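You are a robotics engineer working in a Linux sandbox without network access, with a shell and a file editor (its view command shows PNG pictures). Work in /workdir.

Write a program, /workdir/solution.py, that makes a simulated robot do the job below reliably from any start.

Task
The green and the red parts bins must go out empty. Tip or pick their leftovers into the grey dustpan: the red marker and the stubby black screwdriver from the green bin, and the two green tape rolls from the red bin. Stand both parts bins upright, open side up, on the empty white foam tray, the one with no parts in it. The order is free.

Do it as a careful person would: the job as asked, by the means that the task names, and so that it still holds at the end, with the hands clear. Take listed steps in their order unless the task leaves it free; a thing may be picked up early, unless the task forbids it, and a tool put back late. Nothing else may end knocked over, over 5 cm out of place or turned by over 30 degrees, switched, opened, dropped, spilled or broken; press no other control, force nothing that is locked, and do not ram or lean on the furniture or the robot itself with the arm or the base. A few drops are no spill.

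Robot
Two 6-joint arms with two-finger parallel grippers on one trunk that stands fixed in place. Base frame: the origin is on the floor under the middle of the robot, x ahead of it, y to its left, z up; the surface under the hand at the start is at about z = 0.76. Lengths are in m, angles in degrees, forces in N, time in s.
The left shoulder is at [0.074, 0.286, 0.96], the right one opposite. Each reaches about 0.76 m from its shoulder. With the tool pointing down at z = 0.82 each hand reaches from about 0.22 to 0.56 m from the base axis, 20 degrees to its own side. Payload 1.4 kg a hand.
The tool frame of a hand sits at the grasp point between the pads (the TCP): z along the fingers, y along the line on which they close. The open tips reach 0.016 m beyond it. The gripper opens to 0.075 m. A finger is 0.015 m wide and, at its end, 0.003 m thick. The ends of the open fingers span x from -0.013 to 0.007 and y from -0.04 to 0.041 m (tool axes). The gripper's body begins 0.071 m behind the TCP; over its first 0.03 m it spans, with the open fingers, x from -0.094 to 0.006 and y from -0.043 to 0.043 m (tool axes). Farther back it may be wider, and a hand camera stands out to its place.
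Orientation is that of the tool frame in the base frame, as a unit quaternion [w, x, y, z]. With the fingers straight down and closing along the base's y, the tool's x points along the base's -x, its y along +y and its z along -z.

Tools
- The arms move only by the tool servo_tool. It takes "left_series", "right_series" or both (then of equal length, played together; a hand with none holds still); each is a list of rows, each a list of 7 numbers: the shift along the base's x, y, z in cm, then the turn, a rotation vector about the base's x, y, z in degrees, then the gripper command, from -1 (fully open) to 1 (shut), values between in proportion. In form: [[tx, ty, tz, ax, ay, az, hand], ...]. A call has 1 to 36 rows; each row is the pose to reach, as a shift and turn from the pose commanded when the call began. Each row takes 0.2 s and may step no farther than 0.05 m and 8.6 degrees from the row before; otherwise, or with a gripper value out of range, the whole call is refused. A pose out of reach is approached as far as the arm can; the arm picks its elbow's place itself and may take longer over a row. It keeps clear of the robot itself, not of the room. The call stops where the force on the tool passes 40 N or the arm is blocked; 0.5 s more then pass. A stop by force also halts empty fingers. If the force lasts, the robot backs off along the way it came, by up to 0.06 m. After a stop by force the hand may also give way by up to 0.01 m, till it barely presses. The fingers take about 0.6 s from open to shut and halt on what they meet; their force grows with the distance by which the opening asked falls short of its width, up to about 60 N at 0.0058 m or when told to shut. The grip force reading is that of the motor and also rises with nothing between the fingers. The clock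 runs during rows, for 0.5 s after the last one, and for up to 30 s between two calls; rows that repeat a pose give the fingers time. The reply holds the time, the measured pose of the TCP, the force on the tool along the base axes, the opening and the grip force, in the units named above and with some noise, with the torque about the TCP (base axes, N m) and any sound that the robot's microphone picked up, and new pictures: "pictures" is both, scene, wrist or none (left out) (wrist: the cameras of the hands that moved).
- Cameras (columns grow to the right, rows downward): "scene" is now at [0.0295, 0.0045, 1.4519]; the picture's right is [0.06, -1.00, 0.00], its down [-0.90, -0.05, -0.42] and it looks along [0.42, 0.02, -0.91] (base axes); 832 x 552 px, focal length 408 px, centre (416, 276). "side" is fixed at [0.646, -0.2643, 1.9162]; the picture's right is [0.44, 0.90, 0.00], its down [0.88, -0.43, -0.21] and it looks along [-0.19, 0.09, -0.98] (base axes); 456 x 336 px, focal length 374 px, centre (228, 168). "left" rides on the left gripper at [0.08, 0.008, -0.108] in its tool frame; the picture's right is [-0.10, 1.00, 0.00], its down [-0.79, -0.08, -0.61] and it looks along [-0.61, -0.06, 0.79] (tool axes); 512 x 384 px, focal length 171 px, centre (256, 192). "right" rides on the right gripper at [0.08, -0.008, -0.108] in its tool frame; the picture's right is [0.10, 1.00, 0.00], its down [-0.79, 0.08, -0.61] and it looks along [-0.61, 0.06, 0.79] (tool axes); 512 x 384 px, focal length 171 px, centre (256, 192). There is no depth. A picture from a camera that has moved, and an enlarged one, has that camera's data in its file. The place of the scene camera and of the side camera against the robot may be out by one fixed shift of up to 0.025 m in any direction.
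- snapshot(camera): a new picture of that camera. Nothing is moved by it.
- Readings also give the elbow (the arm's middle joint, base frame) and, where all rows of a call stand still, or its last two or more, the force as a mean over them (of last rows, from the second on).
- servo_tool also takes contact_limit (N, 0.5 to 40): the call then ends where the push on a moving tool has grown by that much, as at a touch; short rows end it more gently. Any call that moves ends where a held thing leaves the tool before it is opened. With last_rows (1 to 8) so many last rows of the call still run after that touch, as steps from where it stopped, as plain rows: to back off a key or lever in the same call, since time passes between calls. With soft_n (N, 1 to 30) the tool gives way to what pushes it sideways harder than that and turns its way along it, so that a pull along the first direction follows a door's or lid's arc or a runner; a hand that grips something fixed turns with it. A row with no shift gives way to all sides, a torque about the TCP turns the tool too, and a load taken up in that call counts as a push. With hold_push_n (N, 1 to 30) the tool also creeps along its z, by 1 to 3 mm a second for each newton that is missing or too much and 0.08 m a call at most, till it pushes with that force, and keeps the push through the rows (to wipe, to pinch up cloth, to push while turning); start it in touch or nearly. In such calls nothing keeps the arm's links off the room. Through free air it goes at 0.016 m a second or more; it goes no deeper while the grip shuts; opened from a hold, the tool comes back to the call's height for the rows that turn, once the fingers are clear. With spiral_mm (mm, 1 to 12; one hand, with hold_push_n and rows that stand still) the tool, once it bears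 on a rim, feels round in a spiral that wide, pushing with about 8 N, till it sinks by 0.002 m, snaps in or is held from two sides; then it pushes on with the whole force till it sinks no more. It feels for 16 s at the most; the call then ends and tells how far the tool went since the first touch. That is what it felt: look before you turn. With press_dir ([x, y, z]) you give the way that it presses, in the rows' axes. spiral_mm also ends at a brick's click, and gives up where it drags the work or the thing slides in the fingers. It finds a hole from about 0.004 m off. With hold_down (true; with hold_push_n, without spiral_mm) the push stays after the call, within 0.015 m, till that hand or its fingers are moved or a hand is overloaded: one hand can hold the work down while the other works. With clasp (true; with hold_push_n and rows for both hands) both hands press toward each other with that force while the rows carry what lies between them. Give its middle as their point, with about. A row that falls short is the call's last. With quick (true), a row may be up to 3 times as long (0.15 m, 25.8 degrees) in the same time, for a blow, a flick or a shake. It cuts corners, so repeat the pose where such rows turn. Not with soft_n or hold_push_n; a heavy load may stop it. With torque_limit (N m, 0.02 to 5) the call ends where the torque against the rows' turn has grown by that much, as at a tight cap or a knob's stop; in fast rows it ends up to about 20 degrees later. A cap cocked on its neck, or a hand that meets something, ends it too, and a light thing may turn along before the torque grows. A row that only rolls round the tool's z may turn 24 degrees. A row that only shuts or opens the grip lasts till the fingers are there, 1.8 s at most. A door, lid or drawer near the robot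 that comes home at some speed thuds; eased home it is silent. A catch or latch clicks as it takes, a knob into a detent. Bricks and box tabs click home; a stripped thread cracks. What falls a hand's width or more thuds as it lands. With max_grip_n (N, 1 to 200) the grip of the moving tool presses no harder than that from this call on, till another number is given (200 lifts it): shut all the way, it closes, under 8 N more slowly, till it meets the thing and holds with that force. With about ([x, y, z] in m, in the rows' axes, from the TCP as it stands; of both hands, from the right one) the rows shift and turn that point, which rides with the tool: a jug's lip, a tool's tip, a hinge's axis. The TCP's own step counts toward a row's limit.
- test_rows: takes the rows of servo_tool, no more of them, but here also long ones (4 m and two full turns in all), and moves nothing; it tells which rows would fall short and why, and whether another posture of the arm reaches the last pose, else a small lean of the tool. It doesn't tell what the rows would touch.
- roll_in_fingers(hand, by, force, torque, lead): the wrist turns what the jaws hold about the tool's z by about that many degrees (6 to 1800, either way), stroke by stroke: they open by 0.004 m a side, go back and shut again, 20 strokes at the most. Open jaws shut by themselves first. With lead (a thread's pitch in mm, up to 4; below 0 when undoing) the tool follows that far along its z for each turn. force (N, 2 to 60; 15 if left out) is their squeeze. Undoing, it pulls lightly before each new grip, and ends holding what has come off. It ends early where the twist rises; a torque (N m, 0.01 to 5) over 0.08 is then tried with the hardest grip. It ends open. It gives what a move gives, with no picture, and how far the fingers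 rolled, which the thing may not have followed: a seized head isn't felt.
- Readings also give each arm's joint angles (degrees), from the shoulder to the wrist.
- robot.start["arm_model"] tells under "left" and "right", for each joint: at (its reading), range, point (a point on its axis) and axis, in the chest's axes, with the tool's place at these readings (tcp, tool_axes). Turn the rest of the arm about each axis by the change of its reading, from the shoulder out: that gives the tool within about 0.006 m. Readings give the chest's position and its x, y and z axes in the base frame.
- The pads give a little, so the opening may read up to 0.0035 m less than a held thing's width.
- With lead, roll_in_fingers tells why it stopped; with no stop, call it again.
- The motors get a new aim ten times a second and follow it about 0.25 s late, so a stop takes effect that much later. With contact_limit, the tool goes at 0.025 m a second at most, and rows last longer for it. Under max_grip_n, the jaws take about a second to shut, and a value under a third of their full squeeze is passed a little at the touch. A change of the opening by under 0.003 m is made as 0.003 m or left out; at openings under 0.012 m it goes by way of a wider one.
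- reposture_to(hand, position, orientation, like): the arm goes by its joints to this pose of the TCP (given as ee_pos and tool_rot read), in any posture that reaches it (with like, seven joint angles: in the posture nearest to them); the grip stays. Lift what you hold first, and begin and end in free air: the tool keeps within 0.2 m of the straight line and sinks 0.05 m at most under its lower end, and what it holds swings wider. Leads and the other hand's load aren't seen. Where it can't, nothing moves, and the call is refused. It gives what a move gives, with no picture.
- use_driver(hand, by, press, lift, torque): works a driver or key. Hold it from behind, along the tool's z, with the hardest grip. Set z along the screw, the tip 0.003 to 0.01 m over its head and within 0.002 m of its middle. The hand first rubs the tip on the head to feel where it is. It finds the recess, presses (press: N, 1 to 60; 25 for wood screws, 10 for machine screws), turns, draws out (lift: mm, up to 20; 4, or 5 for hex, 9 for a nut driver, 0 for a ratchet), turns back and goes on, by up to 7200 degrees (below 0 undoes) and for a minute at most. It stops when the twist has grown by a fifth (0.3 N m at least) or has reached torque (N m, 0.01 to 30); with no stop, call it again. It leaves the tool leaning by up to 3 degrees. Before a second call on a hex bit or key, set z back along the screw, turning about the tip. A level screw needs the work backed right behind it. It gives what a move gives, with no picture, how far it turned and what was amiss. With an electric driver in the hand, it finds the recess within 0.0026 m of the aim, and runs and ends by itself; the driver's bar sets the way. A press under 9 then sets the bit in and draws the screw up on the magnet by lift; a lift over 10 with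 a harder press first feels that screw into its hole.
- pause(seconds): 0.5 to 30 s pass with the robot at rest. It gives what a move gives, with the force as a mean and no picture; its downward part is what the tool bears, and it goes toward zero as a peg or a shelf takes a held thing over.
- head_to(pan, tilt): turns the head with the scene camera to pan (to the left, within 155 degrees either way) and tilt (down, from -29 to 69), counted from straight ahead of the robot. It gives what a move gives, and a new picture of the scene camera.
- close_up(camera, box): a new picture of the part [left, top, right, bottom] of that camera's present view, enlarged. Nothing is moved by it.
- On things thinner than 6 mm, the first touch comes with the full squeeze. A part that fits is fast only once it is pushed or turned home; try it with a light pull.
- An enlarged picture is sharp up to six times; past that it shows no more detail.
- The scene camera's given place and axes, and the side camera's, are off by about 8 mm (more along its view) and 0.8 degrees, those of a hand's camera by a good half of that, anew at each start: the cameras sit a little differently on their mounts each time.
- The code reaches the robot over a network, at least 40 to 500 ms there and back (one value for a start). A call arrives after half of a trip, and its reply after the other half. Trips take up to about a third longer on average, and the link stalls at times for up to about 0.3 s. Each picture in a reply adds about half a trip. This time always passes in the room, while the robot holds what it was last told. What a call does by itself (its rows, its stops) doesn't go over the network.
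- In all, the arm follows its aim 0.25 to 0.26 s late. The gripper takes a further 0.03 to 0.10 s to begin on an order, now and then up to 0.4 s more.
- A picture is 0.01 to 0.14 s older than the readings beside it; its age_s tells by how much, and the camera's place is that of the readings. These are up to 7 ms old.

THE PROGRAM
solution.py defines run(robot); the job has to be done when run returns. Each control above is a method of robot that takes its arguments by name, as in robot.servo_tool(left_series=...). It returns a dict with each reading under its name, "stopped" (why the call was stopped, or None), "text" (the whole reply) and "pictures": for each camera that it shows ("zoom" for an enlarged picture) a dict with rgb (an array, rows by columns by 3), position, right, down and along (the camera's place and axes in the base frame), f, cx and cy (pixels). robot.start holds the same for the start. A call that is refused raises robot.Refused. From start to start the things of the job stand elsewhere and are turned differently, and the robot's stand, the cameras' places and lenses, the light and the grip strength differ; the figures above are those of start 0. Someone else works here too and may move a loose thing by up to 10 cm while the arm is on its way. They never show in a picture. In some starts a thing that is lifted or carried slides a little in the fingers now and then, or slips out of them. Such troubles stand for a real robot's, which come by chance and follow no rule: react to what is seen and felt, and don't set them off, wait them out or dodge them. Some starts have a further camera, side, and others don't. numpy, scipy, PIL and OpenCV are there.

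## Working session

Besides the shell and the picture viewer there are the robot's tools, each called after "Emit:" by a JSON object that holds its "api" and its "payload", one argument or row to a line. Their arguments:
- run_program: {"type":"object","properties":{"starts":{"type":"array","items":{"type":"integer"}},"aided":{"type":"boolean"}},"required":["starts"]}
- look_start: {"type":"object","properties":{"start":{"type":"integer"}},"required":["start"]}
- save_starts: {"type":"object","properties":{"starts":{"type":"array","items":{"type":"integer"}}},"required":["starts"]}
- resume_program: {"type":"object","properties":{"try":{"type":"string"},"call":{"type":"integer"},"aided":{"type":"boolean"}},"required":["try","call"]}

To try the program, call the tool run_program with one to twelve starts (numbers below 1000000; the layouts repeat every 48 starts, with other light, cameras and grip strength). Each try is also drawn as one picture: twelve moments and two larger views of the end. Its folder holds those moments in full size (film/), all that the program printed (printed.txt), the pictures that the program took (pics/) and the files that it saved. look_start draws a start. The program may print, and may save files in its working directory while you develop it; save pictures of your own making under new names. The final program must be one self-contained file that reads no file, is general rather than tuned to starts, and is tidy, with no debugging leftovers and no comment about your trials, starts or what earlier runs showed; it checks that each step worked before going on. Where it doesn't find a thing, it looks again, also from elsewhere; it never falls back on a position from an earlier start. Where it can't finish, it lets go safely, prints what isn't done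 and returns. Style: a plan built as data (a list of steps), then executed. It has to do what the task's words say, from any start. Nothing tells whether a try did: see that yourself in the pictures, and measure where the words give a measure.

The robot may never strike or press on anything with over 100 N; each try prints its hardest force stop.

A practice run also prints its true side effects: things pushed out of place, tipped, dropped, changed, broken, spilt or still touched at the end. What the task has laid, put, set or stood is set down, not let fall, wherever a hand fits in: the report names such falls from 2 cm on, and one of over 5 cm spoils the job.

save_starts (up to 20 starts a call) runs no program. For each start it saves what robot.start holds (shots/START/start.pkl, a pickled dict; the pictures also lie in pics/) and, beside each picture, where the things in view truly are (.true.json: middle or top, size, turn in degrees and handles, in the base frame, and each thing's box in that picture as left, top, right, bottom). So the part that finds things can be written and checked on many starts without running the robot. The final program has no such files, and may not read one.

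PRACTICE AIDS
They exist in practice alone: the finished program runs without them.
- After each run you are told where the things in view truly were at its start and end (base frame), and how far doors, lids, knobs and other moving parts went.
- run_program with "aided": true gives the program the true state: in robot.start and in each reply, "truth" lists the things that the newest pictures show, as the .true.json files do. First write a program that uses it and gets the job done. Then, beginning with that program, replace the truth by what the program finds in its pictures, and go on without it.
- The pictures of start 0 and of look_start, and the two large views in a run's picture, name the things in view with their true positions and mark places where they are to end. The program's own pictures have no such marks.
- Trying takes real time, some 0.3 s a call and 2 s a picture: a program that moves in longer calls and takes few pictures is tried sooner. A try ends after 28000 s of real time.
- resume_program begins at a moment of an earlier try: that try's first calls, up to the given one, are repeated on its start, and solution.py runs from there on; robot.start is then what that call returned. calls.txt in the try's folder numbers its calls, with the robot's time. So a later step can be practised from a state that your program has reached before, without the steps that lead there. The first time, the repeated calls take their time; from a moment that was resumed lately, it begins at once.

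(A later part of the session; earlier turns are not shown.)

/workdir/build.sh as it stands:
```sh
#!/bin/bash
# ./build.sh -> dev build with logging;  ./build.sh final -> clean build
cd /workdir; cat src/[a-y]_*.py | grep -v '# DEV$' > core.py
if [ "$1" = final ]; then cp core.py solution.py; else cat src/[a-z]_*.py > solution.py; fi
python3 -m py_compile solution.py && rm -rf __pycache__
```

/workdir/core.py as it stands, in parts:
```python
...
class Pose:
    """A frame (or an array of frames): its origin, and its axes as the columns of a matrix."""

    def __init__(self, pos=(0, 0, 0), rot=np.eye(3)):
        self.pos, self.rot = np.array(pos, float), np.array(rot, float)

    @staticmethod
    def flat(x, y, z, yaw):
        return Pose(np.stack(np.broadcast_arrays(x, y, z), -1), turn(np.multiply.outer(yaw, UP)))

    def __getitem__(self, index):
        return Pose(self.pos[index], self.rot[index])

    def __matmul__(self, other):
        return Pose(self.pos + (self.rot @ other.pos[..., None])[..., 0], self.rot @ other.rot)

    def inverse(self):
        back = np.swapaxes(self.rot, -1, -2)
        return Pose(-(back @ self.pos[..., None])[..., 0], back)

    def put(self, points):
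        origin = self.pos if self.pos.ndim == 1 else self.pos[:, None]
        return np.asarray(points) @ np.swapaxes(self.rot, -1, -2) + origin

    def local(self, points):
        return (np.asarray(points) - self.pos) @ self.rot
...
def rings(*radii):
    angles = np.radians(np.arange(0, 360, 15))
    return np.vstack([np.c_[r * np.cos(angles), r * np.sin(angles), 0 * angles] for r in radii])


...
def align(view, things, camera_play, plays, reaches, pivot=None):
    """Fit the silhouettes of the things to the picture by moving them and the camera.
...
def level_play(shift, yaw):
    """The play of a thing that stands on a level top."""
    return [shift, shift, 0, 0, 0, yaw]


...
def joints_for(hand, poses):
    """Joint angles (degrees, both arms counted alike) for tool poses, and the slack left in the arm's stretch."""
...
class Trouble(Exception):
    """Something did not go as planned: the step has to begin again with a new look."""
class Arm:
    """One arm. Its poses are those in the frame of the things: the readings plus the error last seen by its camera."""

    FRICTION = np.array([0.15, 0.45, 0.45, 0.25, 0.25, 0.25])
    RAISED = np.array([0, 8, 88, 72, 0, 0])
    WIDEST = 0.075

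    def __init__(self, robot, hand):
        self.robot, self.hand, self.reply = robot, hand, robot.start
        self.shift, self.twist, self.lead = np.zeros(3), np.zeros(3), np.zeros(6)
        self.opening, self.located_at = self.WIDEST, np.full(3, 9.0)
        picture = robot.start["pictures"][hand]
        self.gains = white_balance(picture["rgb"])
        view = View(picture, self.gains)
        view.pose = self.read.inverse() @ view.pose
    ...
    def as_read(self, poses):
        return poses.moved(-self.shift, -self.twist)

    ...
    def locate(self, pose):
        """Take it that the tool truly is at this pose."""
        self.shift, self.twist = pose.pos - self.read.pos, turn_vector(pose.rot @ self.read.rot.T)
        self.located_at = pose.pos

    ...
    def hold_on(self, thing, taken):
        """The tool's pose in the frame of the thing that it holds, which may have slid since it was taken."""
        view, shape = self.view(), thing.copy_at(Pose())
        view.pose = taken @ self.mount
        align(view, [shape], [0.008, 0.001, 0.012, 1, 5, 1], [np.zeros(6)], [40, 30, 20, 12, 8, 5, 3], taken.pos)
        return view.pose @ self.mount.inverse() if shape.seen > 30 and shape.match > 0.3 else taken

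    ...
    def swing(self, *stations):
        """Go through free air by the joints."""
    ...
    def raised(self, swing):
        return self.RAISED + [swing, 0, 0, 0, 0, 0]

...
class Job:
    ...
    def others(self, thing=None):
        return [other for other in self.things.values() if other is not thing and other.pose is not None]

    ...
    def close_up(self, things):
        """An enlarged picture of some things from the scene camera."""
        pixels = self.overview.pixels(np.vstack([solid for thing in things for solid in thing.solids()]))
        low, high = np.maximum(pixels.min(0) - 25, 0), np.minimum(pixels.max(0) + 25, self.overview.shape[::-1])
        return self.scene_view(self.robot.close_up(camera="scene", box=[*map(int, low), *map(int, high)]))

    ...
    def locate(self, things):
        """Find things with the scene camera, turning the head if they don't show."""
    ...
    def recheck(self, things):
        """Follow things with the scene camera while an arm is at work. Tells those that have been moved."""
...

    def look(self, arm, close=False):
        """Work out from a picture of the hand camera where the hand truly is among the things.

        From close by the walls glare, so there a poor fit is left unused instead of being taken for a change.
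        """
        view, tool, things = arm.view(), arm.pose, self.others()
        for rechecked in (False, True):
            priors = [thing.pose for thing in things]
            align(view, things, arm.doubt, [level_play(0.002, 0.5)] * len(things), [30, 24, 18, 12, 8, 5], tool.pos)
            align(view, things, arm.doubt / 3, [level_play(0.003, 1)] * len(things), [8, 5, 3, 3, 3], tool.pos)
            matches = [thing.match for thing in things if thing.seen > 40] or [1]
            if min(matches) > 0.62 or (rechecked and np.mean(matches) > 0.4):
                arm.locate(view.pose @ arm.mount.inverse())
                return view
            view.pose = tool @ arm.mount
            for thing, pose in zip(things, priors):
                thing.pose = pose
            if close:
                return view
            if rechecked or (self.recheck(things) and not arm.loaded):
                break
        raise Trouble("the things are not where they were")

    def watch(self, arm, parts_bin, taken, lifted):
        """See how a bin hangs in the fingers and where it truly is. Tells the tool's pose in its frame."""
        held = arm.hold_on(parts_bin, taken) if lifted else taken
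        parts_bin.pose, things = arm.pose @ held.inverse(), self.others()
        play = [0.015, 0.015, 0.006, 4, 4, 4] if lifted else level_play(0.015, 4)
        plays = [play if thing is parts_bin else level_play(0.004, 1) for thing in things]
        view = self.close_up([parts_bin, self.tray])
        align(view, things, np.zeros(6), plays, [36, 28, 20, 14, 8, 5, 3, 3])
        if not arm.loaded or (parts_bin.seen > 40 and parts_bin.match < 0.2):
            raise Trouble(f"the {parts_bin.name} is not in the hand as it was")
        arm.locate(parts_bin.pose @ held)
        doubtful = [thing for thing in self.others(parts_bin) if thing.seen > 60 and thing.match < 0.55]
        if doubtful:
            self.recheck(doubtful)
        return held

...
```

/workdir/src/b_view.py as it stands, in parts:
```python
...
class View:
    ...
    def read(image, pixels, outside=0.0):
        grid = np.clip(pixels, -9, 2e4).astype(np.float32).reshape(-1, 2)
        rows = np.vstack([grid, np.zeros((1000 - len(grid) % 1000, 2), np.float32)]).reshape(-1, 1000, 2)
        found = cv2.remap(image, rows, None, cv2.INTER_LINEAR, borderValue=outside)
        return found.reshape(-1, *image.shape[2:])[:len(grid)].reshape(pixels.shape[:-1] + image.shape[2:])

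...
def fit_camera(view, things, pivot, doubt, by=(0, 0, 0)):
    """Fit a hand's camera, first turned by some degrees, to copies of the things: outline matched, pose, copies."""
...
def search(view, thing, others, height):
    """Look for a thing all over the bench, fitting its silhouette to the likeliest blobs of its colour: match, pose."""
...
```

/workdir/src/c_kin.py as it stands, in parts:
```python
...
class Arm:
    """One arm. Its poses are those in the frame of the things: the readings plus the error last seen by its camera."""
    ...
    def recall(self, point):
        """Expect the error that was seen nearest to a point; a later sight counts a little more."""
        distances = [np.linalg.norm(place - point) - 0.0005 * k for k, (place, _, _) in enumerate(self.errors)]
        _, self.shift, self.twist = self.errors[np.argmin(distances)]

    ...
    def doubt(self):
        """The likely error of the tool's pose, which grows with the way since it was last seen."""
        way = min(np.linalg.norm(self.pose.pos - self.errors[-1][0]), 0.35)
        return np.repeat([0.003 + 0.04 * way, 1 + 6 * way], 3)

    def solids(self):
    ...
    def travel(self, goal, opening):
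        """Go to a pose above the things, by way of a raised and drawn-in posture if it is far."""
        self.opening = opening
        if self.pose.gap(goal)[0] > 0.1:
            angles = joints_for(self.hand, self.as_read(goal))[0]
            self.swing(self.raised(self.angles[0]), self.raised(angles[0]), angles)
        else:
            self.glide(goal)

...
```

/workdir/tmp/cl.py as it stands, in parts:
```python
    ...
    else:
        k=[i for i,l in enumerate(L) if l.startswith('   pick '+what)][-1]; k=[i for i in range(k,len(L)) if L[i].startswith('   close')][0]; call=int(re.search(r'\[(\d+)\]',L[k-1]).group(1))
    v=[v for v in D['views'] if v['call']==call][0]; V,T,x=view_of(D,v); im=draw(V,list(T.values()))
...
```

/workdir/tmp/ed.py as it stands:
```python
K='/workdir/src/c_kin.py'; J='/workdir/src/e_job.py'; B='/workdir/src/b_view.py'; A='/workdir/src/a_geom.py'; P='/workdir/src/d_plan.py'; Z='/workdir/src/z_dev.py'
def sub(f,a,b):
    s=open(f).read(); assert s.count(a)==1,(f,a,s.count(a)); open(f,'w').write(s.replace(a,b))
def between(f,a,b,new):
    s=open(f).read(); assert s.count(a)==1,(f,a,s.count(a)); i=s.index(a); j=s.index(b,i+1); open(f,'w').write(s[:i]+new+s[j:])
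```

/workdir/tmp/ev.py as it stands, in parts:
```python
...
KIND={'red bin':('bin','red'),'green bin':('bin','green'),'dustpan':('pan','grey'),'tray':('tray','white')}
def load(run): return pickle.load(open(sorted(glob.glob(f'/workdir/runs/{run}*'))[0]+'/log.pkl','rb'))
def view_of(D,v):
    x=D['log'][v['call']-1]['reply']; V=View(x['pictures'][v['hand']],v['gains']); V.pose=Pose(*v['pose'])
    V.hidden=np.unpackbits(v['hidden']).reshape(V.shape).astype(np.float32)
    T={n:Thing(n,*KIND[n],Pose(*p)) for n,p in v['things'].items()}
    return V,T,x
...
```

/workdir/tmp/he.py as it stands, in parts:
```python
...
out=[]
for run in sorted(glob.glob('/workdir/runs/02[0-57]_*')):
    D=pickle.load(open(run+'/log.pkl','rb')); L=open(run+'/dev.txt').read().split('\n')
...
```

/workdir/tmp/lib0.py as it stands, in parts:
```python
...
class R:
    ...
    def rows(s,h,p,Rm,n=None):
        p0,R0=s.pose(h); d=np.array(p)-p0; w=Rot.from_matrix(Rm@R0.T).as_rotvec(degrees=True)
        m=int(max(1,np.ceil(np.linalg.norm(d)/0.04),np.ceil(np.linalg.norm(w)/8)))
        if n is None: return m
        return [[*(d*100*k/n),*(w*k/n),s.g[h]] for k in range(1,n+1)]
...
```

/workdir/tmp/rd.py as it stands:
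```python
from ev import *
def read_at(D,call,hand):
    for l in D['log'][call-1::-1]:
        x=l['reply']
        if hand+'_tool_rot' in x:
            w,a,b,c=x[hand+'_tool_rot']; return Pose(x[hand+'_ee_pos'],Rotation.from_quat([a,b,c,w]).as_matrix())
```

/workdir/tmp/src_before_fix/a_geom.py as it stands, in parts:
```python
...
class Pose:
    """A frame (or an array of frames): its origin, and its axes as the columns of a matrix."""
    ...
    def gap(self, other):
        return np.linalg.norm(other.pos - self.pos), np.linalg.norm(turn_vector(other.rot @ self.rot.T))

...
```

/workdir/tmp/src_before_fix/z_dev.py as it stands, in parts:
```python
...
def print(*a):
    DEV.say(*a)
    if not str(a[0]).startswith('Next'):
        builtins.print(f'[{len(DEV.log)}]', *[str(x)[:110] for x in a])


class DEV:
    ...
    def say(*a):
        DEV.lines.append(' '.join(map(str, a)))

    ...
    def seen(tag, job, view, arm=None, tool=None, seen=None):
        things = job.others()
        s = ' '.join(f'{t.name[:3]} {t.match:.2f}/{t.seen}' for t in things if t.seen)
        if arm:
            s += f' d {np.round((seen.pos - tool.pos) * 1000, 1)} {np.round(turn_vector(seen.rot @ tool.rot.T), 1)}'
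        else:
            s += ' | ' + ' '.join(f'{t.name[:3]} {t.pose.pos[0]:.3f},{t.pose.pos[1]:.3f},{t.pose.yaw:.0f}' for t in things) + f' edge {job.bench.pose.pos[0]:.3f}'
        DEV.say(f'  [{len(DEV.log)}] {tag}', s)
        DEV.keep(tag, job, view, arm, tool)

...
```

```bash
cd /workdir/tmp; cat > e2.py <<'EOF'
from ed import *
sub(K,'''            angles = joints_for(self.hand, self.as_read(goal))[0]
            self.swing(self.raised(self.angles[0]), self.raised(angles[0]), angles)
''','''            self.recall(goal.pos)
            angles = joints_for(self.hand, self.as_read(goal))[0]
            self.swing(self.raised(self.angles[0]), self.raised(angles[0]), angles)
''')
between(J,'''    def look(self, arm, close=False):''','''    def watch(self''','''    def look(self, arm, close=False):
        """Work out from a picture of the hand camera where the hand truly is among the things.

        After a poor fit the scene camera checks the things, and the fit is begun anew from all sides.
        From close by the walls glare, so there a poor fit is just left unused.
        """
        def matches():
            return [trial.match for trial in trials if trial.seen > 40] or [1]

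        view, things = arm.view(), self.others()
        _, pose, trials = fit_camera(view, things, arm.pose.pos, arm.doubt)
        DEV.look(self, view, arm, pose, trials)  # DEV
        if min(matches()) < 0.62:
            if close:
                return view
            if self.recheck(things) and not arm.loaded:
                raise Trouble("the things are not where they were")
            score, pose, trials = fit_camera(view, things, arm.pose.pos, arm.doubt)
            wider = [fit_camera(view, things, arm.pose.pos, arm.MOST_DOUBT, by) for by in rings(12)[::4]]
            DEV.say("   wider", round(score), [round(fit[0]) for fit in wider])  # DEV
            _, pose, trials = max((1.2 * score, pose, trials), *wider, key=first)
            DEV.look(self, view, arm, pose, trials)  # DEV
            if np.mean(matches()) < 0.4:
                raise Trouble("the hand camera does not show the things where they should be")
        view.pose = pose
        for thing, trial in zip(things, trials):
            thing.pose = trial.pose
        arm.locate(pose @ arm.mount.inverse())
        return view

''')
sub(K,'''        way = min(np.linalg.norm(self.pose.pos - self.errors[-1][0]), 0.35)
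        return np.repeat([0.003 + 0.04 * way, 1 + 6 * way], 3)
''','''        way = np.linalg.norm(self.pose.pos - self.errors[-1][0])
        return np.minimum(np.repeat([0.003 + 0.04 * way, 1 + 6 * way], 3), self.MOST_DOUBT)
''')
sub(K,'''    WIDEST = 0.075
''','''    MOST_DOUBT = np.repeat([0.017, 3.1], 3)
    WIDEST = 0.075
''')
sub(Z,'''    @staticmethod
    def hold(''','''    @staticmethod
    def look(job, view, arm, pose, trials):
        things, given = job.others(), view.pose
        old = [t.pose for t in things]
        for t, f in zip(things, trials): t.pose, t.match, t.seen = f.pose, f.match, f.seen
        view.pose = pose
        DEV.seen('look', job, view, arm, arm.pose, pose @ arm.mount.inverse())
        view.pose = given
        for t, p in zip(things, old): t.pose = p

    @staticmethod
    def hold(''')
EOF
python3 e2.py; cd ..; ./build.sh; awk 'length>120' core.py; grep -h -A1 "look" runs/02[0-57]_*/dev.txt | grep -c recheck; grep -h "look" runs/02[0-57]_*/dev.txt | wc -l;  grep -h "watch" runs/02[0-57]_*/dev.txt | wc -l
```

```text
31
1892
625
```

```bash
cd /workdir/tmp; cat ev.py | head -40; cat > ms2.py <<'EOF'
from rd import *
import re
np.set_printoptions(suppress=True,linewidth=200)
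for run in sorted(glob.glob('/workdir/runs/02[0-57]_*')):
    L=open(run+'/dev.txt').read().split('\n')
    calls=[int(re.search(r'\[(\d+)\]',a).group(1)) for a,b in zip(L,L[1:]) if '] look' in a and 'recheck' in b]
    if not calls: continue
    D=pickle.load(open(run+'/log.pkl','rb'))
    for c in calls[:3]:
        v=[v for v in D['views'] if v['call']==c and v['tag']=='look'][-1]; V,T,x=view_of(D,v); M=Pose(*v['mount']); tool=Pose(*v['prior']); V.pose=tool@M; things=list(T.values())
        i=[k for k,a in enumerate(L) if a.startswith(f'  [{c}] look')][0]
        moved=any('Trouble' in a for a in L[i+1:i+7])
        f0=fit_camera(V,things,tool.pos,np.repeat([.008,1.8],3)); W=[fit_camera(V,things,tool.pos,Arm.MOST_DOUBT,by) for by in rings(12)[::4]]
        b=max(W,key=first); s=lambda f:' '.join(f'{t.name[:3]} {t.match:.2f}/{t.seen}' for t in f[2] if t.seen>40)
        g=lambda f:np.round(np.multiply((f[1]@M.inverse()).gap(tool),[1000,1]),1)
        print(run[-12:],c,'TROUBLE' if moved else '',round(f0[0]),s(f0),g(f0),'| wide',round(b[0]),s(b),g(b),'WIN' if b[0]>1.2*f0[0] else '')
EOF
python3 ms2.py
```

```text
from dev import *
NAMES={'insulating tape':'tape','marker pen':'marker','stubby screwdriver':'screwdriver'}
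KEY={'red bin':'red','green bin':'green','dustpan':'pan','tray':'tray'}
KIND={'red bin':('bin','red'),'green bin':('bin','green'),'dustpan':('pan','grey'),'tray':('tray','white')}
def load(run): return pickle.load(open(sorted(glob.glob(f'/workdir/runs/{run}*'))[0]+'/log.pkl','rb'))
def view_of(D,v):
    x=D['log'][v['call']-1]['reply']; V=View(x['pictures'][v['hand']],v['gains']); V.pose=Pose(*v['pose'])
    V.hidden=np.unpackbits(v['hidden']).reshape(V.shape).astype(np.float32)
    T={n:Thing(n,*KIND[n],Pose(*p)) for n,p in v['things'].items()}
    return V,T,x
def show(D,calls,n=3,s=1):
    ims=[]
    for v in D['views']:
        if v['call'] in calls:
            V,T,x=view_of(D,v); im=draw(V,list(T.values()),s)
            if v['hand']=='scene': im=cv2.resize(im[130*s:400*s,200*s:760*s],(512*s,247*s)); im=np.vstack([im,np.zeros((137*s,512*s,3),'uint8')])
            if v['hand']=='zoom': im=cv2.resize(im,(512*s,384*s))
            cv2.putText(im,str(v['call']),(5,im.shape[0]-8),0,.7,(255,255,255),2); ims.append(im)
    save(grid(ims,n))
def errs(D):
    T0={}
    for v in D['views']:
        x=D['log'][v['call']-1]['reply']; TT=truth_things(x.get('truth',[])); T0.update(TT)
        ref='tray' if v['hand'] in('right','zoom') else 'dustpan'
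        if KEY[ref] not in T0: continue
        s=''
        tl={t['name']:t.get('tilt') for t in x.get('truth',[])}
        for n,p in v['things'].items():
            if n==ref or KEY[n] not in TT: continue
            P_=Pose(*p); c=P_.put([0,0,.0625]) if 'bin' in n else P_.pos; tc=TT[KEY[n]].pose.pos+([0,0,.0625] if 'bin' in n else 0)
            e=Pose(*v['things'][ref]).local(c)-T0[KEY[ref]].pose.local(tc)
            s+=f' {n[:3]} {np.round(e*1000)} {wrap(P_.yaw-TT[KEY[n]].pose.yaw):.0f}° t{P_.tilt:.0f}/{tl.get({"red bin":"red reject bin","green bin":"green parts bin"}.get(n))}'
        print(v['call'],v['hand'],s)
if __name__=='__main__':
    D=load(sys.argv[1])
    if len(sys.argv)>2: show(D,list(map(int,sys.argv[2:])))
    else: errs(D)
/020_start49 222  170 gre 0.50/114 dus 0.78/145 [4.3 0.2] | wide 170 gre 0.51/113 dus 0.78/145 [4.3 0.2] 
/020_start56 55  214 red 0.98/117 gre 0.61/53 dus 0.86/79 [10.2  2.3] | wide 216 red 0.98/117 gre 0.61/53 dus 0.86/80 [10.2  2.4] 
/022_start96 28  235 red 0.88/117 gre 0.61/74 dus 0.95/91 [17.8  3.1] | wide 236 red 0.88/117 gre 0.61/74 dus 0.97/90 [18.7  3.1] 
024_start118 41 TROUBLE 41 dus 0.37/111 [1.7 0.3] | wide 46 dus 0.43/106 [14.3  6.3] 
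024_start120 114  226 tra 0.43/46 red 1.00/59 gre 0.95/96 dus 0.87/65 [6.4 0.8] | wide 228 tra 0.43/46 red 1.00/60 gre 0.95/96 dus 0.88/65 [6.4 0.8] 
025_start144 6  220 red 0.94/113 gre 0.52/75 dus 0.93/80 [23.1  3.5] | wide 222 red 0.94/113 gre 0.55/75 dus 0.93/80 [22.4  3.4] 
025_start147 33  231 red 0.98/130 gre 0.53/52 dus 0.97/79 [7.8 1.7] | wide 231 red 0.97/130 gre 0.54/51 dus 0.98/79 [8.6 1.8] 
025_start150 149 TROUBLE 117 tra 0.96/66 gre -0.25/95 dus 0.97/81 [26.   1.8] | wide 132 tra 0.99/49 gre 0.06/95 dus 0.95/82 [40.7  5.9] 
025_start157 151 TROUBLE 119 tra 0.97/68 gre -0.37/92 dus 0.98/89 [14.2  3.2] | wide 76 tra 0.05/61 gre 0.35/102 dus 0.43/86 [51.   7.8] 
025_start159 45  54 dus 0.55/97 [6.1 0.8] | wide 57 dus 0.58/98 [6.7 1.4] 
025_start159 135  -18 dus -0.20/90 [11.4  2.7] | wide 116 dus 0.88/131 [62.4 13.9] WIN
/027_start33 96 TROUBLE 0 tra 0.04/58 red -0.36/45 gre 0.06/91 dus 0.19/42 [25.  4.] | wide 243 tra 0.99/66 gre 0.95/103 dus 0.94/85 [27.6  7.9] WIN
/027_start33 102 TROUBLE 0 tra 0.04/58 red -0.37/46 gre 0.06/91 dus 0.20/42 [25.6  4.2] | wide 249 tra 0.97/67 gre 0.93/107 dus 0.99/86 [26.1  7.9] WIN
/027_start33 108 TROUBLE 2 tra 0.06/58 red -0.36/45 gre 0.07/91 dus 0.21/42 [25.3  4. ] | wide 244 tra 0.96/66 gre 0.95/104 dus 0.99/83 [27.4  7.7] WIN
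```

```bash
cd /workdir/tmp; cat > ws2.py <<'EOF'
from rd import *
import re
R=dict(pickle.load(open('he.pkl','rb'))); rows=[]
for run,seq in R.items():
    L=open('/workdir/runs/'+run+'/dev.txt').read().split('\n'); name=None
    for i,l in enumerate(L):
        if l.startswith('   carry'): name=l.split()[1][:3]
        if '] watch' in l:
            m=re.search(name+r' (-?\d\.\d\d)/(\d+)',l)
            d=np.array([float(x) for x in re.findall(r'-?\d+\.\d*(?:e[-+]\d+)?',l.split(' d ')[1])])
            rows.append((run,l.strip()[:130],float(m.group(1)) if m else 0,int(m.group(2)) if m else 0,np.linalg.norm(d[:3]),np.linalg.norm(d[3:]),name))
A=np.array([r[2:6] for r in rows]); print(len(A),np.percentile(A,[0,1,5,25,50,95,99,100],axis=0).round(2))
for r in rows:
    if r[2]<.55: print(r[0][-9:],r[6],r[1])
EOF
python3 ws2.py
```

```text
625 [[  0.     0.     0.     0.  ]
 [  0.     1.24   0.     0.  ]
 [  0.    15.     0.5    0.  ]
 [  0.77  76.     2.02   0.33]
 [  0.83 111.     4.53   0.73]
 [  0.99 222.6   17.36   4.03]
 [  1.   244.    29.98   6.39]
 [  1.   258.    38.67   7.21]]
0_start48 red [66] watch tra 1.00/129 dus 0.00/5 d [ 0. -0.  0.] [-0.  0.  0.]
0_start50 gre [182] watch tra 1.00/73 red 0.80/138 gre 0.00/1 dus 0.00/22 d [0. 0. 0.] [-0. -0.  0.]
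0_start51 gre [254] watch tra 0.93/62 red 0.59/129 gre 0.00/7 dus 0.00/22 d [-2.3 -0.3 -0.2] [ 0.1 -0.1  0.1]
0_start52 gre [196] watch tra 0.99/70 red 0.69/143 gre 0.00/10 dus 0.00/20 d [14.8  5.3  1.1] [ 0.   0.9 -1.4]
0_start54 gre [221] watch tra 1.00/42 red 0.88/119 gre 0.00/17 d [-1.6  2.3 -0.2] [-0.2 -0.   0.7]
0_start55 gre [220] watch tra 1.00/75 red 0.77/141 gre 0.00/5 dus 0.00/18 d [4.8 0.1 0.5] [ 0.1  0.3 -0.1]
0_start56 gre [241] watch tra 0.98/59 red 0.72/125 gre 0.00/8 dus 0.00/24 d [1.8 0.2 0.4] [ 0.2  0.1 -0.4]
0_start57 gre [204] watch tra 1.00/93 red 0.63/187 gre 0.00/13 d [-1.5  1.  -0.1] [-0.1 -0.1 -0.1]
0_start58 gre [212] watch tra 1.00/79 red 0.75/153 gre 0.00/11 dus 0.00/21 d [ 0.1 -1.9  0.2] [ 0.2  0.  -0.1]
0_start59 gre [188] watch tra 0.00/22 red 0.86/116 gre 0.00/25 d [20.2  2.2  1.1] [-0.1  1.1 -0.1]
1_start60 gre [229] watch tra 0.98/56 red 0.85/119 gre 0.00/16 dus 0.00/29 d [ 0.8  4.4 -0.1] [ 0.  -0.2 -1.2]
1_start61 gre [202] watch tra 0.94/32 red 0.82/123 gre 0.00/15 d [-0.5  3.8 -0.2] [-0.1 -0.  -0.4]
1_start64 gre [177] watch tra 0.99/58 red 0.84/138 gre 0.00/26 d [-1.   2.4  0.7] [ 0.6  0.1 -0.4]
1_start65 gre [174] watch tra 0.99/73 red 0.67/149 gre 0.00/17 dus 0.00/3 d [4.3 0.6 0.3] [0.  0.4 0.5]
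1_start65 gre [178] watch tra 1.00/72 gre 0.54/81 d [25.7 16.2  3.5] [ 2.6  3.3 -1. ]
1_start68 gre [201] watch tra 0.99/49 red 0.67/129 gre 0.00/14 d [7.8 4.6 0.3] [-0.2  0.4 -0.8]
1_start69 gre [172] watch tra 1.00/135 red 0.00/17 gre 0.53/73 d [-1.7 -2.2  0. ] [ 0.  -0.   0.3]
1_start71 gre [216] watch tra 1.00/68 red 0.75/130 gre 0.00/15 dus 0.00/25 d [0.4 1.8 0.2] [0.1 0.2 0. ]
2_start66 gre [206] watch tra 0.99/65 red 0.81/128 dus 0.00/14 d [0. 0. 0.] [ 0. -0. -0.]
2_start70 gre [205] watch tra 0.99/76 red 0.56/143 gre 0.00/19 dus 0.00/19 d [-0.1 -0.5 -0.2] [-0.1 -0.1  0. ]
2_start74 gre [210] watch tra 0.97/49 red 0.76/137 gre 0.00/23 d [-1.2  2.4  0. ] [0.  0.1 0.4]
2_start74 gre [217] watch tra 1.00/126 red 0.00/19 gre 0.54/64 d [31.1  0.9  1.5] [-1.   1.5 -0.9]
2_start75 gre [195] watch red 0.88/103 gre 0.00/29 d [20.6  3.2  0.9] [-0.2  1.1  0. ]
2_start77 gre [194] watch tra 1.00/85 red 0.56/181 gre 0.00/24 dus 0.00/8 d [-0.8  4.6 -0.1] [-0.1  0.  -0.2]
2_start96 red [64] watch tra 1.00/133 dus 0.00/4 d [ 0. -0.  0.] [ 0.  0. -0.]
2_start98 gre [221] watch tra 1.00/68 red 0.69/134 dus 0.00/22 d [ 0. -0.  0.] [ 0.  0. -0.]
_start100 gre [205] watch tra 0.99/70 red 0.66/142 gre 0.00/7 dus 0.00/12 d [4.9 1.5 0.4] [-0.   0.3  0. ]
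_start101 gre [222] watch tra 0.97/80 red 0.66/152 gre 0.00/9 dus 0.00/5 d [-1.7  1.1 -0.1] [ 0.  -0.1 -0.2]
_start102 gre [195] watch tra 0.98/46 red 0.65/125 gre 0.00/13 d [ 1.4 -0.8  0.4] [ 0.2  0.1 -0.4]
_start103 gre [172] watch tra 0.99/77 red 0.78/146 gre 0.00/10 d [0.1 0.7 0.4] [ 0.3  0.1 -0.1]
_start104 gre [210] watch tra 1.00/71 red 0.91/128 gre 0.00/5 dus 0.00/16 d [0. 0. 0.] [-0.  0. -0.]
_start105 gre [181] watch tra 0.99/75 red 0.59/162 gre 0.00/30 d [0.3 5.6 0.4] [0.1 0.2 0.1]
_start106 gre [211] watch tra 0.99/86 red 0.77/154 gre 0.00/7 dus 0.00/11 d [ 1.7 -2.6  0.6] [0.4 0.2 0.3]
_start107 gre [158] watch tra 0.71/55 red 0.80/127 gre 0.00/25 d [14.3  4.3  0. ] [-0.   0.  -0.4]
_start107 gre [163] watch tra 0.71/52 red 0.85/120 gre 0.00/28 d [-0.5  0.1  0. ] [-0.  -0.   0.7]
_start108 gre [197] watch tra 1.00/68 red 0.87/132 gre 0.00/6 d [2.4 0.9 0.1] [-0.1  0.1 -0.2]
_start109 gre [197] watch tra 0.99/45 red 0.83/127 gre 0.00/9 dus 0.00/5 d [4.3 3.  0.2] [-0.2  0.2 -0.2]
3_start99 gre [223] watch tra 0.98/65 red 0.85/140 gre 0.00/9 dus 0.00/12 d [-1.5 -0.1 -0.2] [-0.1 -0.1  0.1]
_start103 gre [178] watch tra 0.98/76 red 0.82/149 gre 0.00/18 d [4.5 1.7 0.6] [0.2 0.4 0.5]
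_start112 gre [172] watch tra 0.95/57 red 0.91/132 gre 0.00/23 d [0.3 1.9 0.2] [ 0.2 -0.8  0.2]
_start113 gre [202] watch tra 1.00/71 red 0.77/143 gre 0.00/4 dus 0.00/8 d [ 3.4  1.6 -0. ] [-0.2  0.2 -0.2]
_start113 gre [205] watch tra 1.00/66 gre 0.46/86 d [23.5 19.2  2.2] [ 1.4  2.6 -1.2]
_start114 gre [214] watch tra 1.00/65 red 0.88/131 dus 0.00/17 d [ 0. -0.  0.] [ 0. -0. -0.]
_start116 gre [232] watch tra 1.00/58 red 0.70/134 gre 0.00/12 dus 0.00/7 d [7.4 3.5 0.4] [-0.2  0.4 -0.3]
_start118 gre [202] watch tra 0.99/69 red 0.68/139 gre 0.00/25 dus 0.00/18 d [2.4 0.5 0.5] [ 0.3  0.2 -0.5]
_start118 gre [205] watch tra 1.00/110 gre 0.45/102 d [27.7 12.5  2.4] [ 1.3  3.3 -0.2]
_start119 gre [206] watch tra 0.99/83 red 0.87/150 gre 0.00/9 dus 0.00/17 d [2.7 0.  0.3] [0.  0.2 0.1]
_start144 red [62] watch tra 1.00/135 red 0.00/3 dus 0.00/9 d [1.1 0.  0.1] [ 0.   0.1 -0.1]
_start144 gre [228] watch tra 1.00/80 red 0.53/172 gre 0.00/28 d [-0.  -0.1  0.2] [ 0.2 -0.1 -0.7]
_start147 gre [273] watch tra 1.00/62 red 0.66/135 gre 0.00/4 dus 0.00/22 d [0.6 0.2 0.1] [ 0.   0.  -0.1]
_start150 gre [226] watch tra 1.00/58 red 0.86/124 gre 0.00/8 dus 0.00/6 d [0.3 0.9 0. ] [-0.   0.  -0.2]
_start152 gre [249] watch tra 0.99/83 red 0.79/162 gre 0.00/2 dus 0.00/12 d [0. 0. 0.] [-0.  0.  0.]
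_start157 gre [222] watch tra 1.00/58 red 0.82/134 gre 0.00/10 d [-0.5  1.7 -0.3] [-0.3 -0.   0.6]
_start159 gre [211] watch tra 0.99/128 red 0.00/8 gre 0.50/67 d [-1.8 -1.2 -1.3] [-1.1 -0.7  0.2]
_start160 gre [224] watch tra 0.97/60 red 0.79/148 gre 0.00/25 d [0.7 0.3 0.8] [ 0.7 -0.9  0.2]
_start162 gre [216] watch tra 1.00/59 red 0.80/119 dus 0.00/14 d [ 0. -0.  0.] [ 0. -0. -0.]
```

```bash
cd /workdir/tmp; cat > e3.py <<'EOF'
from ed import *
between(J,'''    def watch(self''','''        DEV.seen("watch"''','''    def watch(self, arm, parts_bin, taken, lifted):
        """See how a bin hangs in the fingers and where it truly is. Tells the tool's pose in its frame."""
        def match_from(shift):
            parts_bin.pose = (arm.pose @ held.inverse()).moved(shift)
            align(view, things, np.zeros(6), plays, [36, 28, 20, 14, 8, 5, 3, 3])
            return parts_bin.match

        held = arm.hold_on(parts_bin, taken) if lifted else taken
        parts_bin.pose, things = arm.pose @ held.inverse(), self.others()
        play = [0.015, 0.015, 0.006, 4, 4, 4] if lifted else level_play(0.015, 4)
        plays = [play if thing is parts_bin else level_play(0.004, 1) for thing in things]
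        view = self.close_up([parts_bin, self.tray])
        if match_from(0) < 0.4 and parts_bin.seen > 40:
            DEV.say("   wider watch", parts_bin.match)  # DEV
            match_from(max([0, *rings(0.035)[::4]], key=match_from))
''')
EOF
python3 e3.py; cd ..; ./build.sh; awk 'length>120' core.py; sed -n '/def watch/,/def peer_into/p' core.py
```

```text
    def watch(self, arm, parts_bin, taken, lifted):
        """See how a bin hangs in the fingers and where it truly is. Tells the tool's pose in its frame."""
        def match_from(shift):
            parts_bin.pose = (arm.pose @ held.inverse()).moved(shift)
            align(view, things, np.zeros(6), plays, [36, 28, 20, 14, 8, 5, 3, 3])
            return parts_bin.match

        held = arm.hold_on(parts_bin, taken) if lifted else taken
        parts_bin.pose, things = arm.pose @ held.inverse(), self.others()
        play = [0.015, 0.015, 0.006, 4, 4, 4] if lifted else level_play(0.015, 4)
        plays = [play if thing is parts_bin else level_play(0.004, 1) for thing in things]
        view = self.close_up([parts_bin, self.tray])
        if match_from(0) < 0.4 and parts_bin.seen > 40:
            match_from(max([0, *rings(0.035)[::4]], key=match_from))
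        if not arm.loaded or (parts_bin.seen > 40 and parts_bin.match < 0.2):
            raise Trouble(f"the {parts_bin.name} is not in the hand as it was")
        arm.locate(parts_bin.pose @ held)
        doubtful = [thing for thing in self.others(parts_bin) if thing.seen > 60 and thing.match < 0.55]
        if doubtful:
            self.recheck(doubtful)
        return held

    def peer_into(self, home, is_found):
```

Emit:
{"api": "run_program", "payload": {
  "starts": [33,81,129,126,127,128]
}}

```text
start 33: the program ran to its end; ended at 525 s after 272 calls; force stops 0; side effects: none; picture: runs/028_start33/film.png
truly, at the start (base frame, m): stubby screwdriver middle [0.395, -0.12, 0.78], turned -90.0 degrees; dustpan middle [0.432, 0.312, 0.792], turned 0.0 degrees; marker pen middle [0.48, -0.12, 0.773], turned 0.0 degrees; insulating tape middle [0.544, 0.076, 0.773], turned 95.0 degrees; insulating tape middle [0.444, 0.067, 0.773], turned 95.0 degrees; green parts bin middle [0.46, -0.12, 0.822], turned -90.0 degrees; side base tray top [0.51, -0.42, 0.78], turned -90.0 degrees; red reject bin middle [0.494, 0.072, 0.822], turned 95.0 degrees; side base tray middle [0.51, -0.42, 0.774], turned -90.0 degrees
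truly, at the end (base frame, m): stubby screwdriver middle [0.492, 0.276, 0.78], turned -18.0 degrees; dustpan middle [0.433, 0.312, 0.792], turned 0.0 degrees; marker pen middle [0.485, 0.229, 0.772], turned -15.0 degrees; insulating tape middle [0.512, 0.389, 0.774], turned 174.0 degrees; insulating tape middle [0.446, 0.348, 0.773], turned 86.0 degrees; green parts bin middle [0.507, -0.331, 0.842], turned -91.0 degrees; side base tray top [0.51, -0.42, 0.779], turned -90.0 degrees; red reject bin middle [0.475, -0.501, 0.842], turned 91.0 degrees; side base tray middle [0.51, -0.42, 0.774], turned -90.0 degrees; tester's power switch middle [0.68, 0.6, 0.81], turned to -12.0 degrees (shut -12.0, open 12.0); green test button middle [0.68, 0.64, 0.812], slid to -0.0 (shut 0.0, open 0.003)
truly, parts that move: tester's power switch turns from -12 (shut) to 12 (open) degrees: -12 at the start, -12 to -12 on the way, -12 at the end; green test button slides from 0 (shut) to 3 (open) mm: -0 at the start, -0 to -0 on the way, -0 at the end; bench scale tare button slides from 0 (shut) to 2 (open) mm: -0 at the start, -0 to -0 on the way, -0 at the end; screwdriver trigger turns from 0 (shut) to 5 (open) degrees: -0 at the start, -0 to -0 on the way, -0 at the end; screwdriver bit turns from 0 (shut) to 360 (open) degrees: -0 at the start, -0 to -0 on the way, -0 at the end
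[87] Trouble: the red bin has slid in the fingers
[272] All done.
[272] END pics 68 cpu 32

start 81: the program ran to its end; ended at 416 s after 215 calls; force stops 0; side effects: none; picture: runs/028_start81/film.png
truly, at the start (base frame, m): stubby screwdriver middle [0.395, -0.12, 0.78], turned -90.0 degrees; dustpan middle [0.432, 0.312, 0.792], turned 0.0 degrees; marker pen middle [0.48, -0.12, 0.773], turned 0.0 degrees; insulating tape middle [0.544, 0.076, 0.773], turned 95.0 degrees; insulating tape middle [0.444, 0.067, 0.773], turned 95.0 degrees; green parts bin middle [0.46, -0.12, 0.822], turned -90.0 degrees; side base tray top [0.51, -0.42, 0.78], turned -90.0 degrees; red reject bin middle [0.494, 0.072, 0.822], turned 95.0 degrees; side base tray middle [0.51, -0.42, 0.774], turned -90.0 degrees
truly, at the end (base frame, m): stubby screwdriver middle [0.503, 0.28, 0.78], turned -30.0 degrees; dustpan middle [0.433, 0.312, 0.792], turned 0.0 degrees; marker pen middle [0.487, 0.234, 0.772], turned -15.0 degrees; insulating tape middle [0.51, 0.387, 0.774], turned -180.0 degrees; insulating tape middle [0.45, 0.347, 0.773], turned 89.0 degrees; green parts bin middle [0.507, -0.327, 0.842], turned -90.0 degrees; side base tray top [0.51, -0.42, 0.779], turned -90.0 degrees; red reject bin middle [0.472, -0.5, 0.842], turned 90.0 degrees; side base tray middle [0.51, -0.42, 0.774], turned -90.0 degrees; tester's power switch middle [0.68, 0.6, 0.81], turned to -12.0 degrees (shut -12.0, open 12.0); green test button middle [0.68, 0.64, 0.812], slid to -0.0 (shut 0.0, open 0.003)
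truly, parts that move: tester's power switch turns from -12 (shut) to 12 (open) degrees: -12 at the start, -12 to -12 on the way, -12 at the end; green test button slides from 0 (shut) to 3 (open) mm: -0 at the start, -0 to -0 on the way, -0 at the end; bench scale tare button slides from 0 (shut) to 2 (open) mm: -0 at the start, -0 to -0 on the way, -0 at the end; screwdriver bit turns from 0 (shut) to 360 (open) degrees: -0 at the start, -0 to -0 on the way, -0 at the end; screwdriver trigger turns from 0 (shut) to 5 (open) degrees: -0 at the start, -0 to -0 on the way, -0 at the end
[215] All done.
[215] END pics 61 cpu 31

start 129: the program ran to its end; ended at 424 s after 204 calls; force stops 0; side effects: none; picture: runs/028_start129/film.png
truly, at the start (base frame, m): stubby screwdriver middle [0.395, -0.12, 0.78], turned -90.0 degrees; dustpan middle [0.432, 0.312, 0.792], turned 0.0 degrees; marker pen middle [0.48, -0.12, 0.773], turned 0.0 degrees; insulating tape middle [0.544, 0.076, 0.773], turned 95.0 degrees; insulating tape middle [0.444, 0.067, 0.773], turned 95.0 degrees; green parts bin middle [0.46, -0.12, 0.822], turned -90.0 degrees; side base tray top [0.51, -0.42, 0.78], turned -90.0 degrees; red reject bin middle [0.494, 0.072, 0.822], turned 95.0 degrees; side base tray middle [0.51, -0.42, 0.774], turned -90.0 degrees
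truly, at the end (base frame, m): stubby screwdriver middle [0.496, 0.278, 0.78], turned -36.0 degrees; dustpan middle [0.432, 0.312, 0.792], turned 0.0 degrees; marker pen middle [0.486, 0.238, 0.773], turned -14.0 degrees; insulating tape middle [0.507, 0.391, 0.774], turned 176.0 degrees; insulating tape middle [0.448, 0.344, 0.773], turned 90.0 degrees; green parts bin middle [0.503, -0.336, 0.842], turned -91.0 degrees; side base tray top [0.51, -0.42, 0.779], turned -90.0 degrees; red reject bin middle [0.476, -0.506, 0.842], turned 91.0 degrees; side base tray middle [0.51, -0.42, 0.774], turned -90.0 degrees; tester's power switch middle [0.68, 0.6, 0.81], turned to -12.0 degrees (shut -12.0, open 12.0)
truly, parts that move: tester's power switch turns from -12 (shut) to 12 (open) degrees: -12 at the start, -12 to -12 on the way, -12 at the end; green test button slides from 0 (shut) to 3 (open) mm: -0 at the start, -0 to -0 on the way, -0 at the end; bench scale tare button slides from 0 (shut) to 2 (open) mm: -0 at the start, -0 to -0 on the way, -0 at the end; screwdriver bit turns from 0 (shut) to 360 (open) degrees: -0 at the start, -0 to -0 on the way, -0 at the end; screwdriver trigger turns from 0 (shut) to 5 (open) degrees: -0 at the start, -0 to -0 on the way, -0 at the end
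[204] All done.
[204] END pics 61 cpu 30

start 126: the program ran to its end; ended at 410 s after 193 calls; force stops 0; side effects: none; picture: runs/028_start126/film.png
truly, at the start (base frame, m): stubby screwdriver middle [0.355, -0.114, 0.78], turned -96.0 degrees; dustpan middle [0.432, 0.312, 0.792], turned 0.0 degrees; marker pen middle [0.44, -0.123, 0.773], turned -6.0 degrees; insulating tape middle [0.41, 0.07, 0.773], turned -90.0 degrees; insulating tape middle [0.51, 0.07, 0.773], turned -90.0 degrees; green parts bin middle [0.42, -0.121, 0.822], turned -96.0 degrees; side base tray top [0.51, -0.42, 0.78], turned -90.0 degrees; red reject bin middle [0.46, 0.07, 0.822], turned -90.0 degrees
truly, at the end (base frame, m): stubby screwdriver middle [0.469, 0.283, 0.78], turned -1.0 degrees; dustpan middle [0.433, 0.312, 0.792], turned 0.0 degrees; marker pen middle [0.49, 0.242, 0.773], turned 0.0 degrees; insulating tape middle [0.509, 0.389, 0.774], turned 179.0 degrees; insulating tape middle [0.453, 0.344, 0.773], turned -91.0 degrees; green parts bin middle [0.459, -0.337, 0.842], turned -90.0 degrees; side base tray top [0.51, -0.42, 0.779], turned -90.0 degrees; red reject bin middle [0.504, -0.507, 0.842], turned -90.0 degrees; side base tray middle [0.51, -0.42, 0.774], turned -90.0 degrees; tester's power switch middle [0.68, 0.6, 0.81], turned to -12.0 degrees (shut -12.0, open 12.0); green test button middle [0.68, 0.64, 0.812], slid to -0.0 (shut 0.0, open 0.003)
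truly, parts that move: tester's power switch turns from -12 (shut) to 12 (open) degrees: -12 at the start, -12 to -12 on the way, -12 at the end; green test button slides from 0 (shut) to 3 (open) mm: -0 at the start, -0 to -0 on the way, -0 at the end; screwdriver trigger turns from 0 (shut) to 5 (open) degrees: -0 at the start, -0 to -0 on the way, -0 at the end; screwdriver bit turns from 0 (shut) to 360 (open) degrees: -0 at the start, -0 to -0 on the way, -0 at the end
[193] All done.
[193] END pics 53 cpu 25

start 127: the program ran to its end; ended at 465 s after 224 calls; force stops 0; side effects: none; picture: runs/028_start127/film.png
truly, at the start (base frame, m): stubby screwdriver middle [0.484, -0.12, 0.78], turned -93.0 degrees; dustpan middle [0.482, 0.312, 0.792], turned 0.0 degrees; marker pen middle [0.569, -0.124, 0.773], turned -3.0 degrees; insulating tape middle [0.518, 0.067, 0.773], turned -89.0 degrees; insulating tape middle [0.618, 0.069, 0.773], turned -89.0 degrees; green parts bin middle [0.549, -0.123, 0.822], turned -93.0 degrees; side base tray top [0.56, -0.42, 0.78], turned -90.0 degrees; red reject bin middle [0.568, 0.068, 0.822], turned -89.0 degrees; side base tray middle [0.56, -0.42, 0.774], turned -90.0 degrees
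truly, at the end (base frame, m): stubby screwdriver middle [0.55, 0.275, 0.78], turned -20.0 degrees; dustpan middle [0.482, 0.312, 0.792], turned 0.0 degrees; marker pen middle [0.537, 0.232, 0.772], turned -14.0 degrees; insulating tape middle [0.559, 0.38, 0.774], turned -14.0 degrees; insulating tape middle [0.497, 0.338, 0.773], turned -90.0 degrees; green parts bin middle [0.531, -0.334, 0.842], turned -90.0 degrees; side base tray top [0.56, -0.42, 0.779], turned -90.0 degrees; red reject bin middle [0.553, -0.509, 0.842], turned -90.0 degrees; side base tray middle [0.56, -0.42, 0.774], turned -90.0 degrees
truly, parts that move: tester's power switch turns from -12 (shut) to 12 (open) degrees: -12 at the start, -12 to -12 on the way, -12 at the end; green test button slides from 0 (shut) to 3 (open) mm: -0 at the start, -0 to -0 on the way, -0 at the end; bench scale tare button slides from 0 (shut) to 2 (open) mm: -0 at the start, -0 to -0 on the way, -0 at the end; screwdriver bit turns from 0 (shut) to 360 (open) degrees: -0 at the start, -0 to -0 on the way, -0 at the end; screwdriver trigger turns from 0 (shut) to 5 (open) degrees: -0 at the start, -0 to -0 on the way, -0 at the end
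[224] All done.
[224] END pics 60 cpu 30

start 128: the program ran to its end; ended at 509 s after 253 calls; force stops 0; side effects: none; picture: runs/028_start128/film.png
truly, at the start (base frame, m): stubby screwdriver middle [0.445, -0.07, 0.78], turned -90.0 degrees; dustpan middle [0.483, 0.362, 0.792], turned 0.0 degrees; marker pen middle [0.53, -0.07, 0.773], turned 0.0 degrees; insulating tape middle [0.523, 0.105, 0.773], turned -88.0 degrees; insulating tape middle [0.623, 0.109, 0.773], turned -88.0 degrees; green parts bin middle [0.51, -0.07, 0.822], turned -90.0 degrees; side base tray top [0.56, -0.37, 0.78], turned -90.0 degrees; red reject bin middle [0.573, 0.107, 0.822], turned -88.0 degrees; side base tray middle [0.56, -0.37, 0.774], turned -90.0 degrees
truly, at the end (base frame, m): stubby screwdriver middle [0.519, 0.334, 0.78], turned 6.0 degrees; dustpan middle [0.483, 0.362, 0.792], turned 0.0 degrees; marker pen middle [0.537, 0.282, 0.772], turned 0.0 degrees; insulating tape middle [0.491, 0.403, 0.773], turned -106.0 degrees; insulating tape middle [0.56, 0.441, 0.774], turned 2.0 degrees; green parts bin middle [0.555, -0.283, 0.842], turned -90.0 degrees; side base tray top [0.56, -0.37, 0.779], turned -90.0 degrees; red reject bin middle [0.527, -0.454, 0.842], turned -91.0 degrees; side base tray middle [0.56, -0.37, 0.774], turned -90.0 degrees
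truly, parts that move: tester's power switch turns from -12 (shut) to 12 (open) degrees: -12 at the start, -12 to -12 on the way, -12 at the end; green test button slides from 0 (shut) to 3 (open) mm: -0 at the start, -0 to -0 on the way, -0 at the end; bench scale tare button slides from 0 (shut) to 2 (open) mm: -0 at the start, -0 to -0 on the way, -0 at the end; screwdriver bit turns from 0 (shut) to 360 (open) degrees: -0 at the start, -0 to -0 on the way, -0 at the end; screwdriver trigger turns from 0 (shut) to 5 (open) degrees: -0 at the start, -0 to -0 on the way, -0 at the end
[16] Trouble: the tape is not where it was
[81] Trouble: the left arm stopped: stopped in row 9 (left hand): the held thing left the tool; the commanded pose is now th
[253] All done.
[253] END pics 68 cpu 33
```

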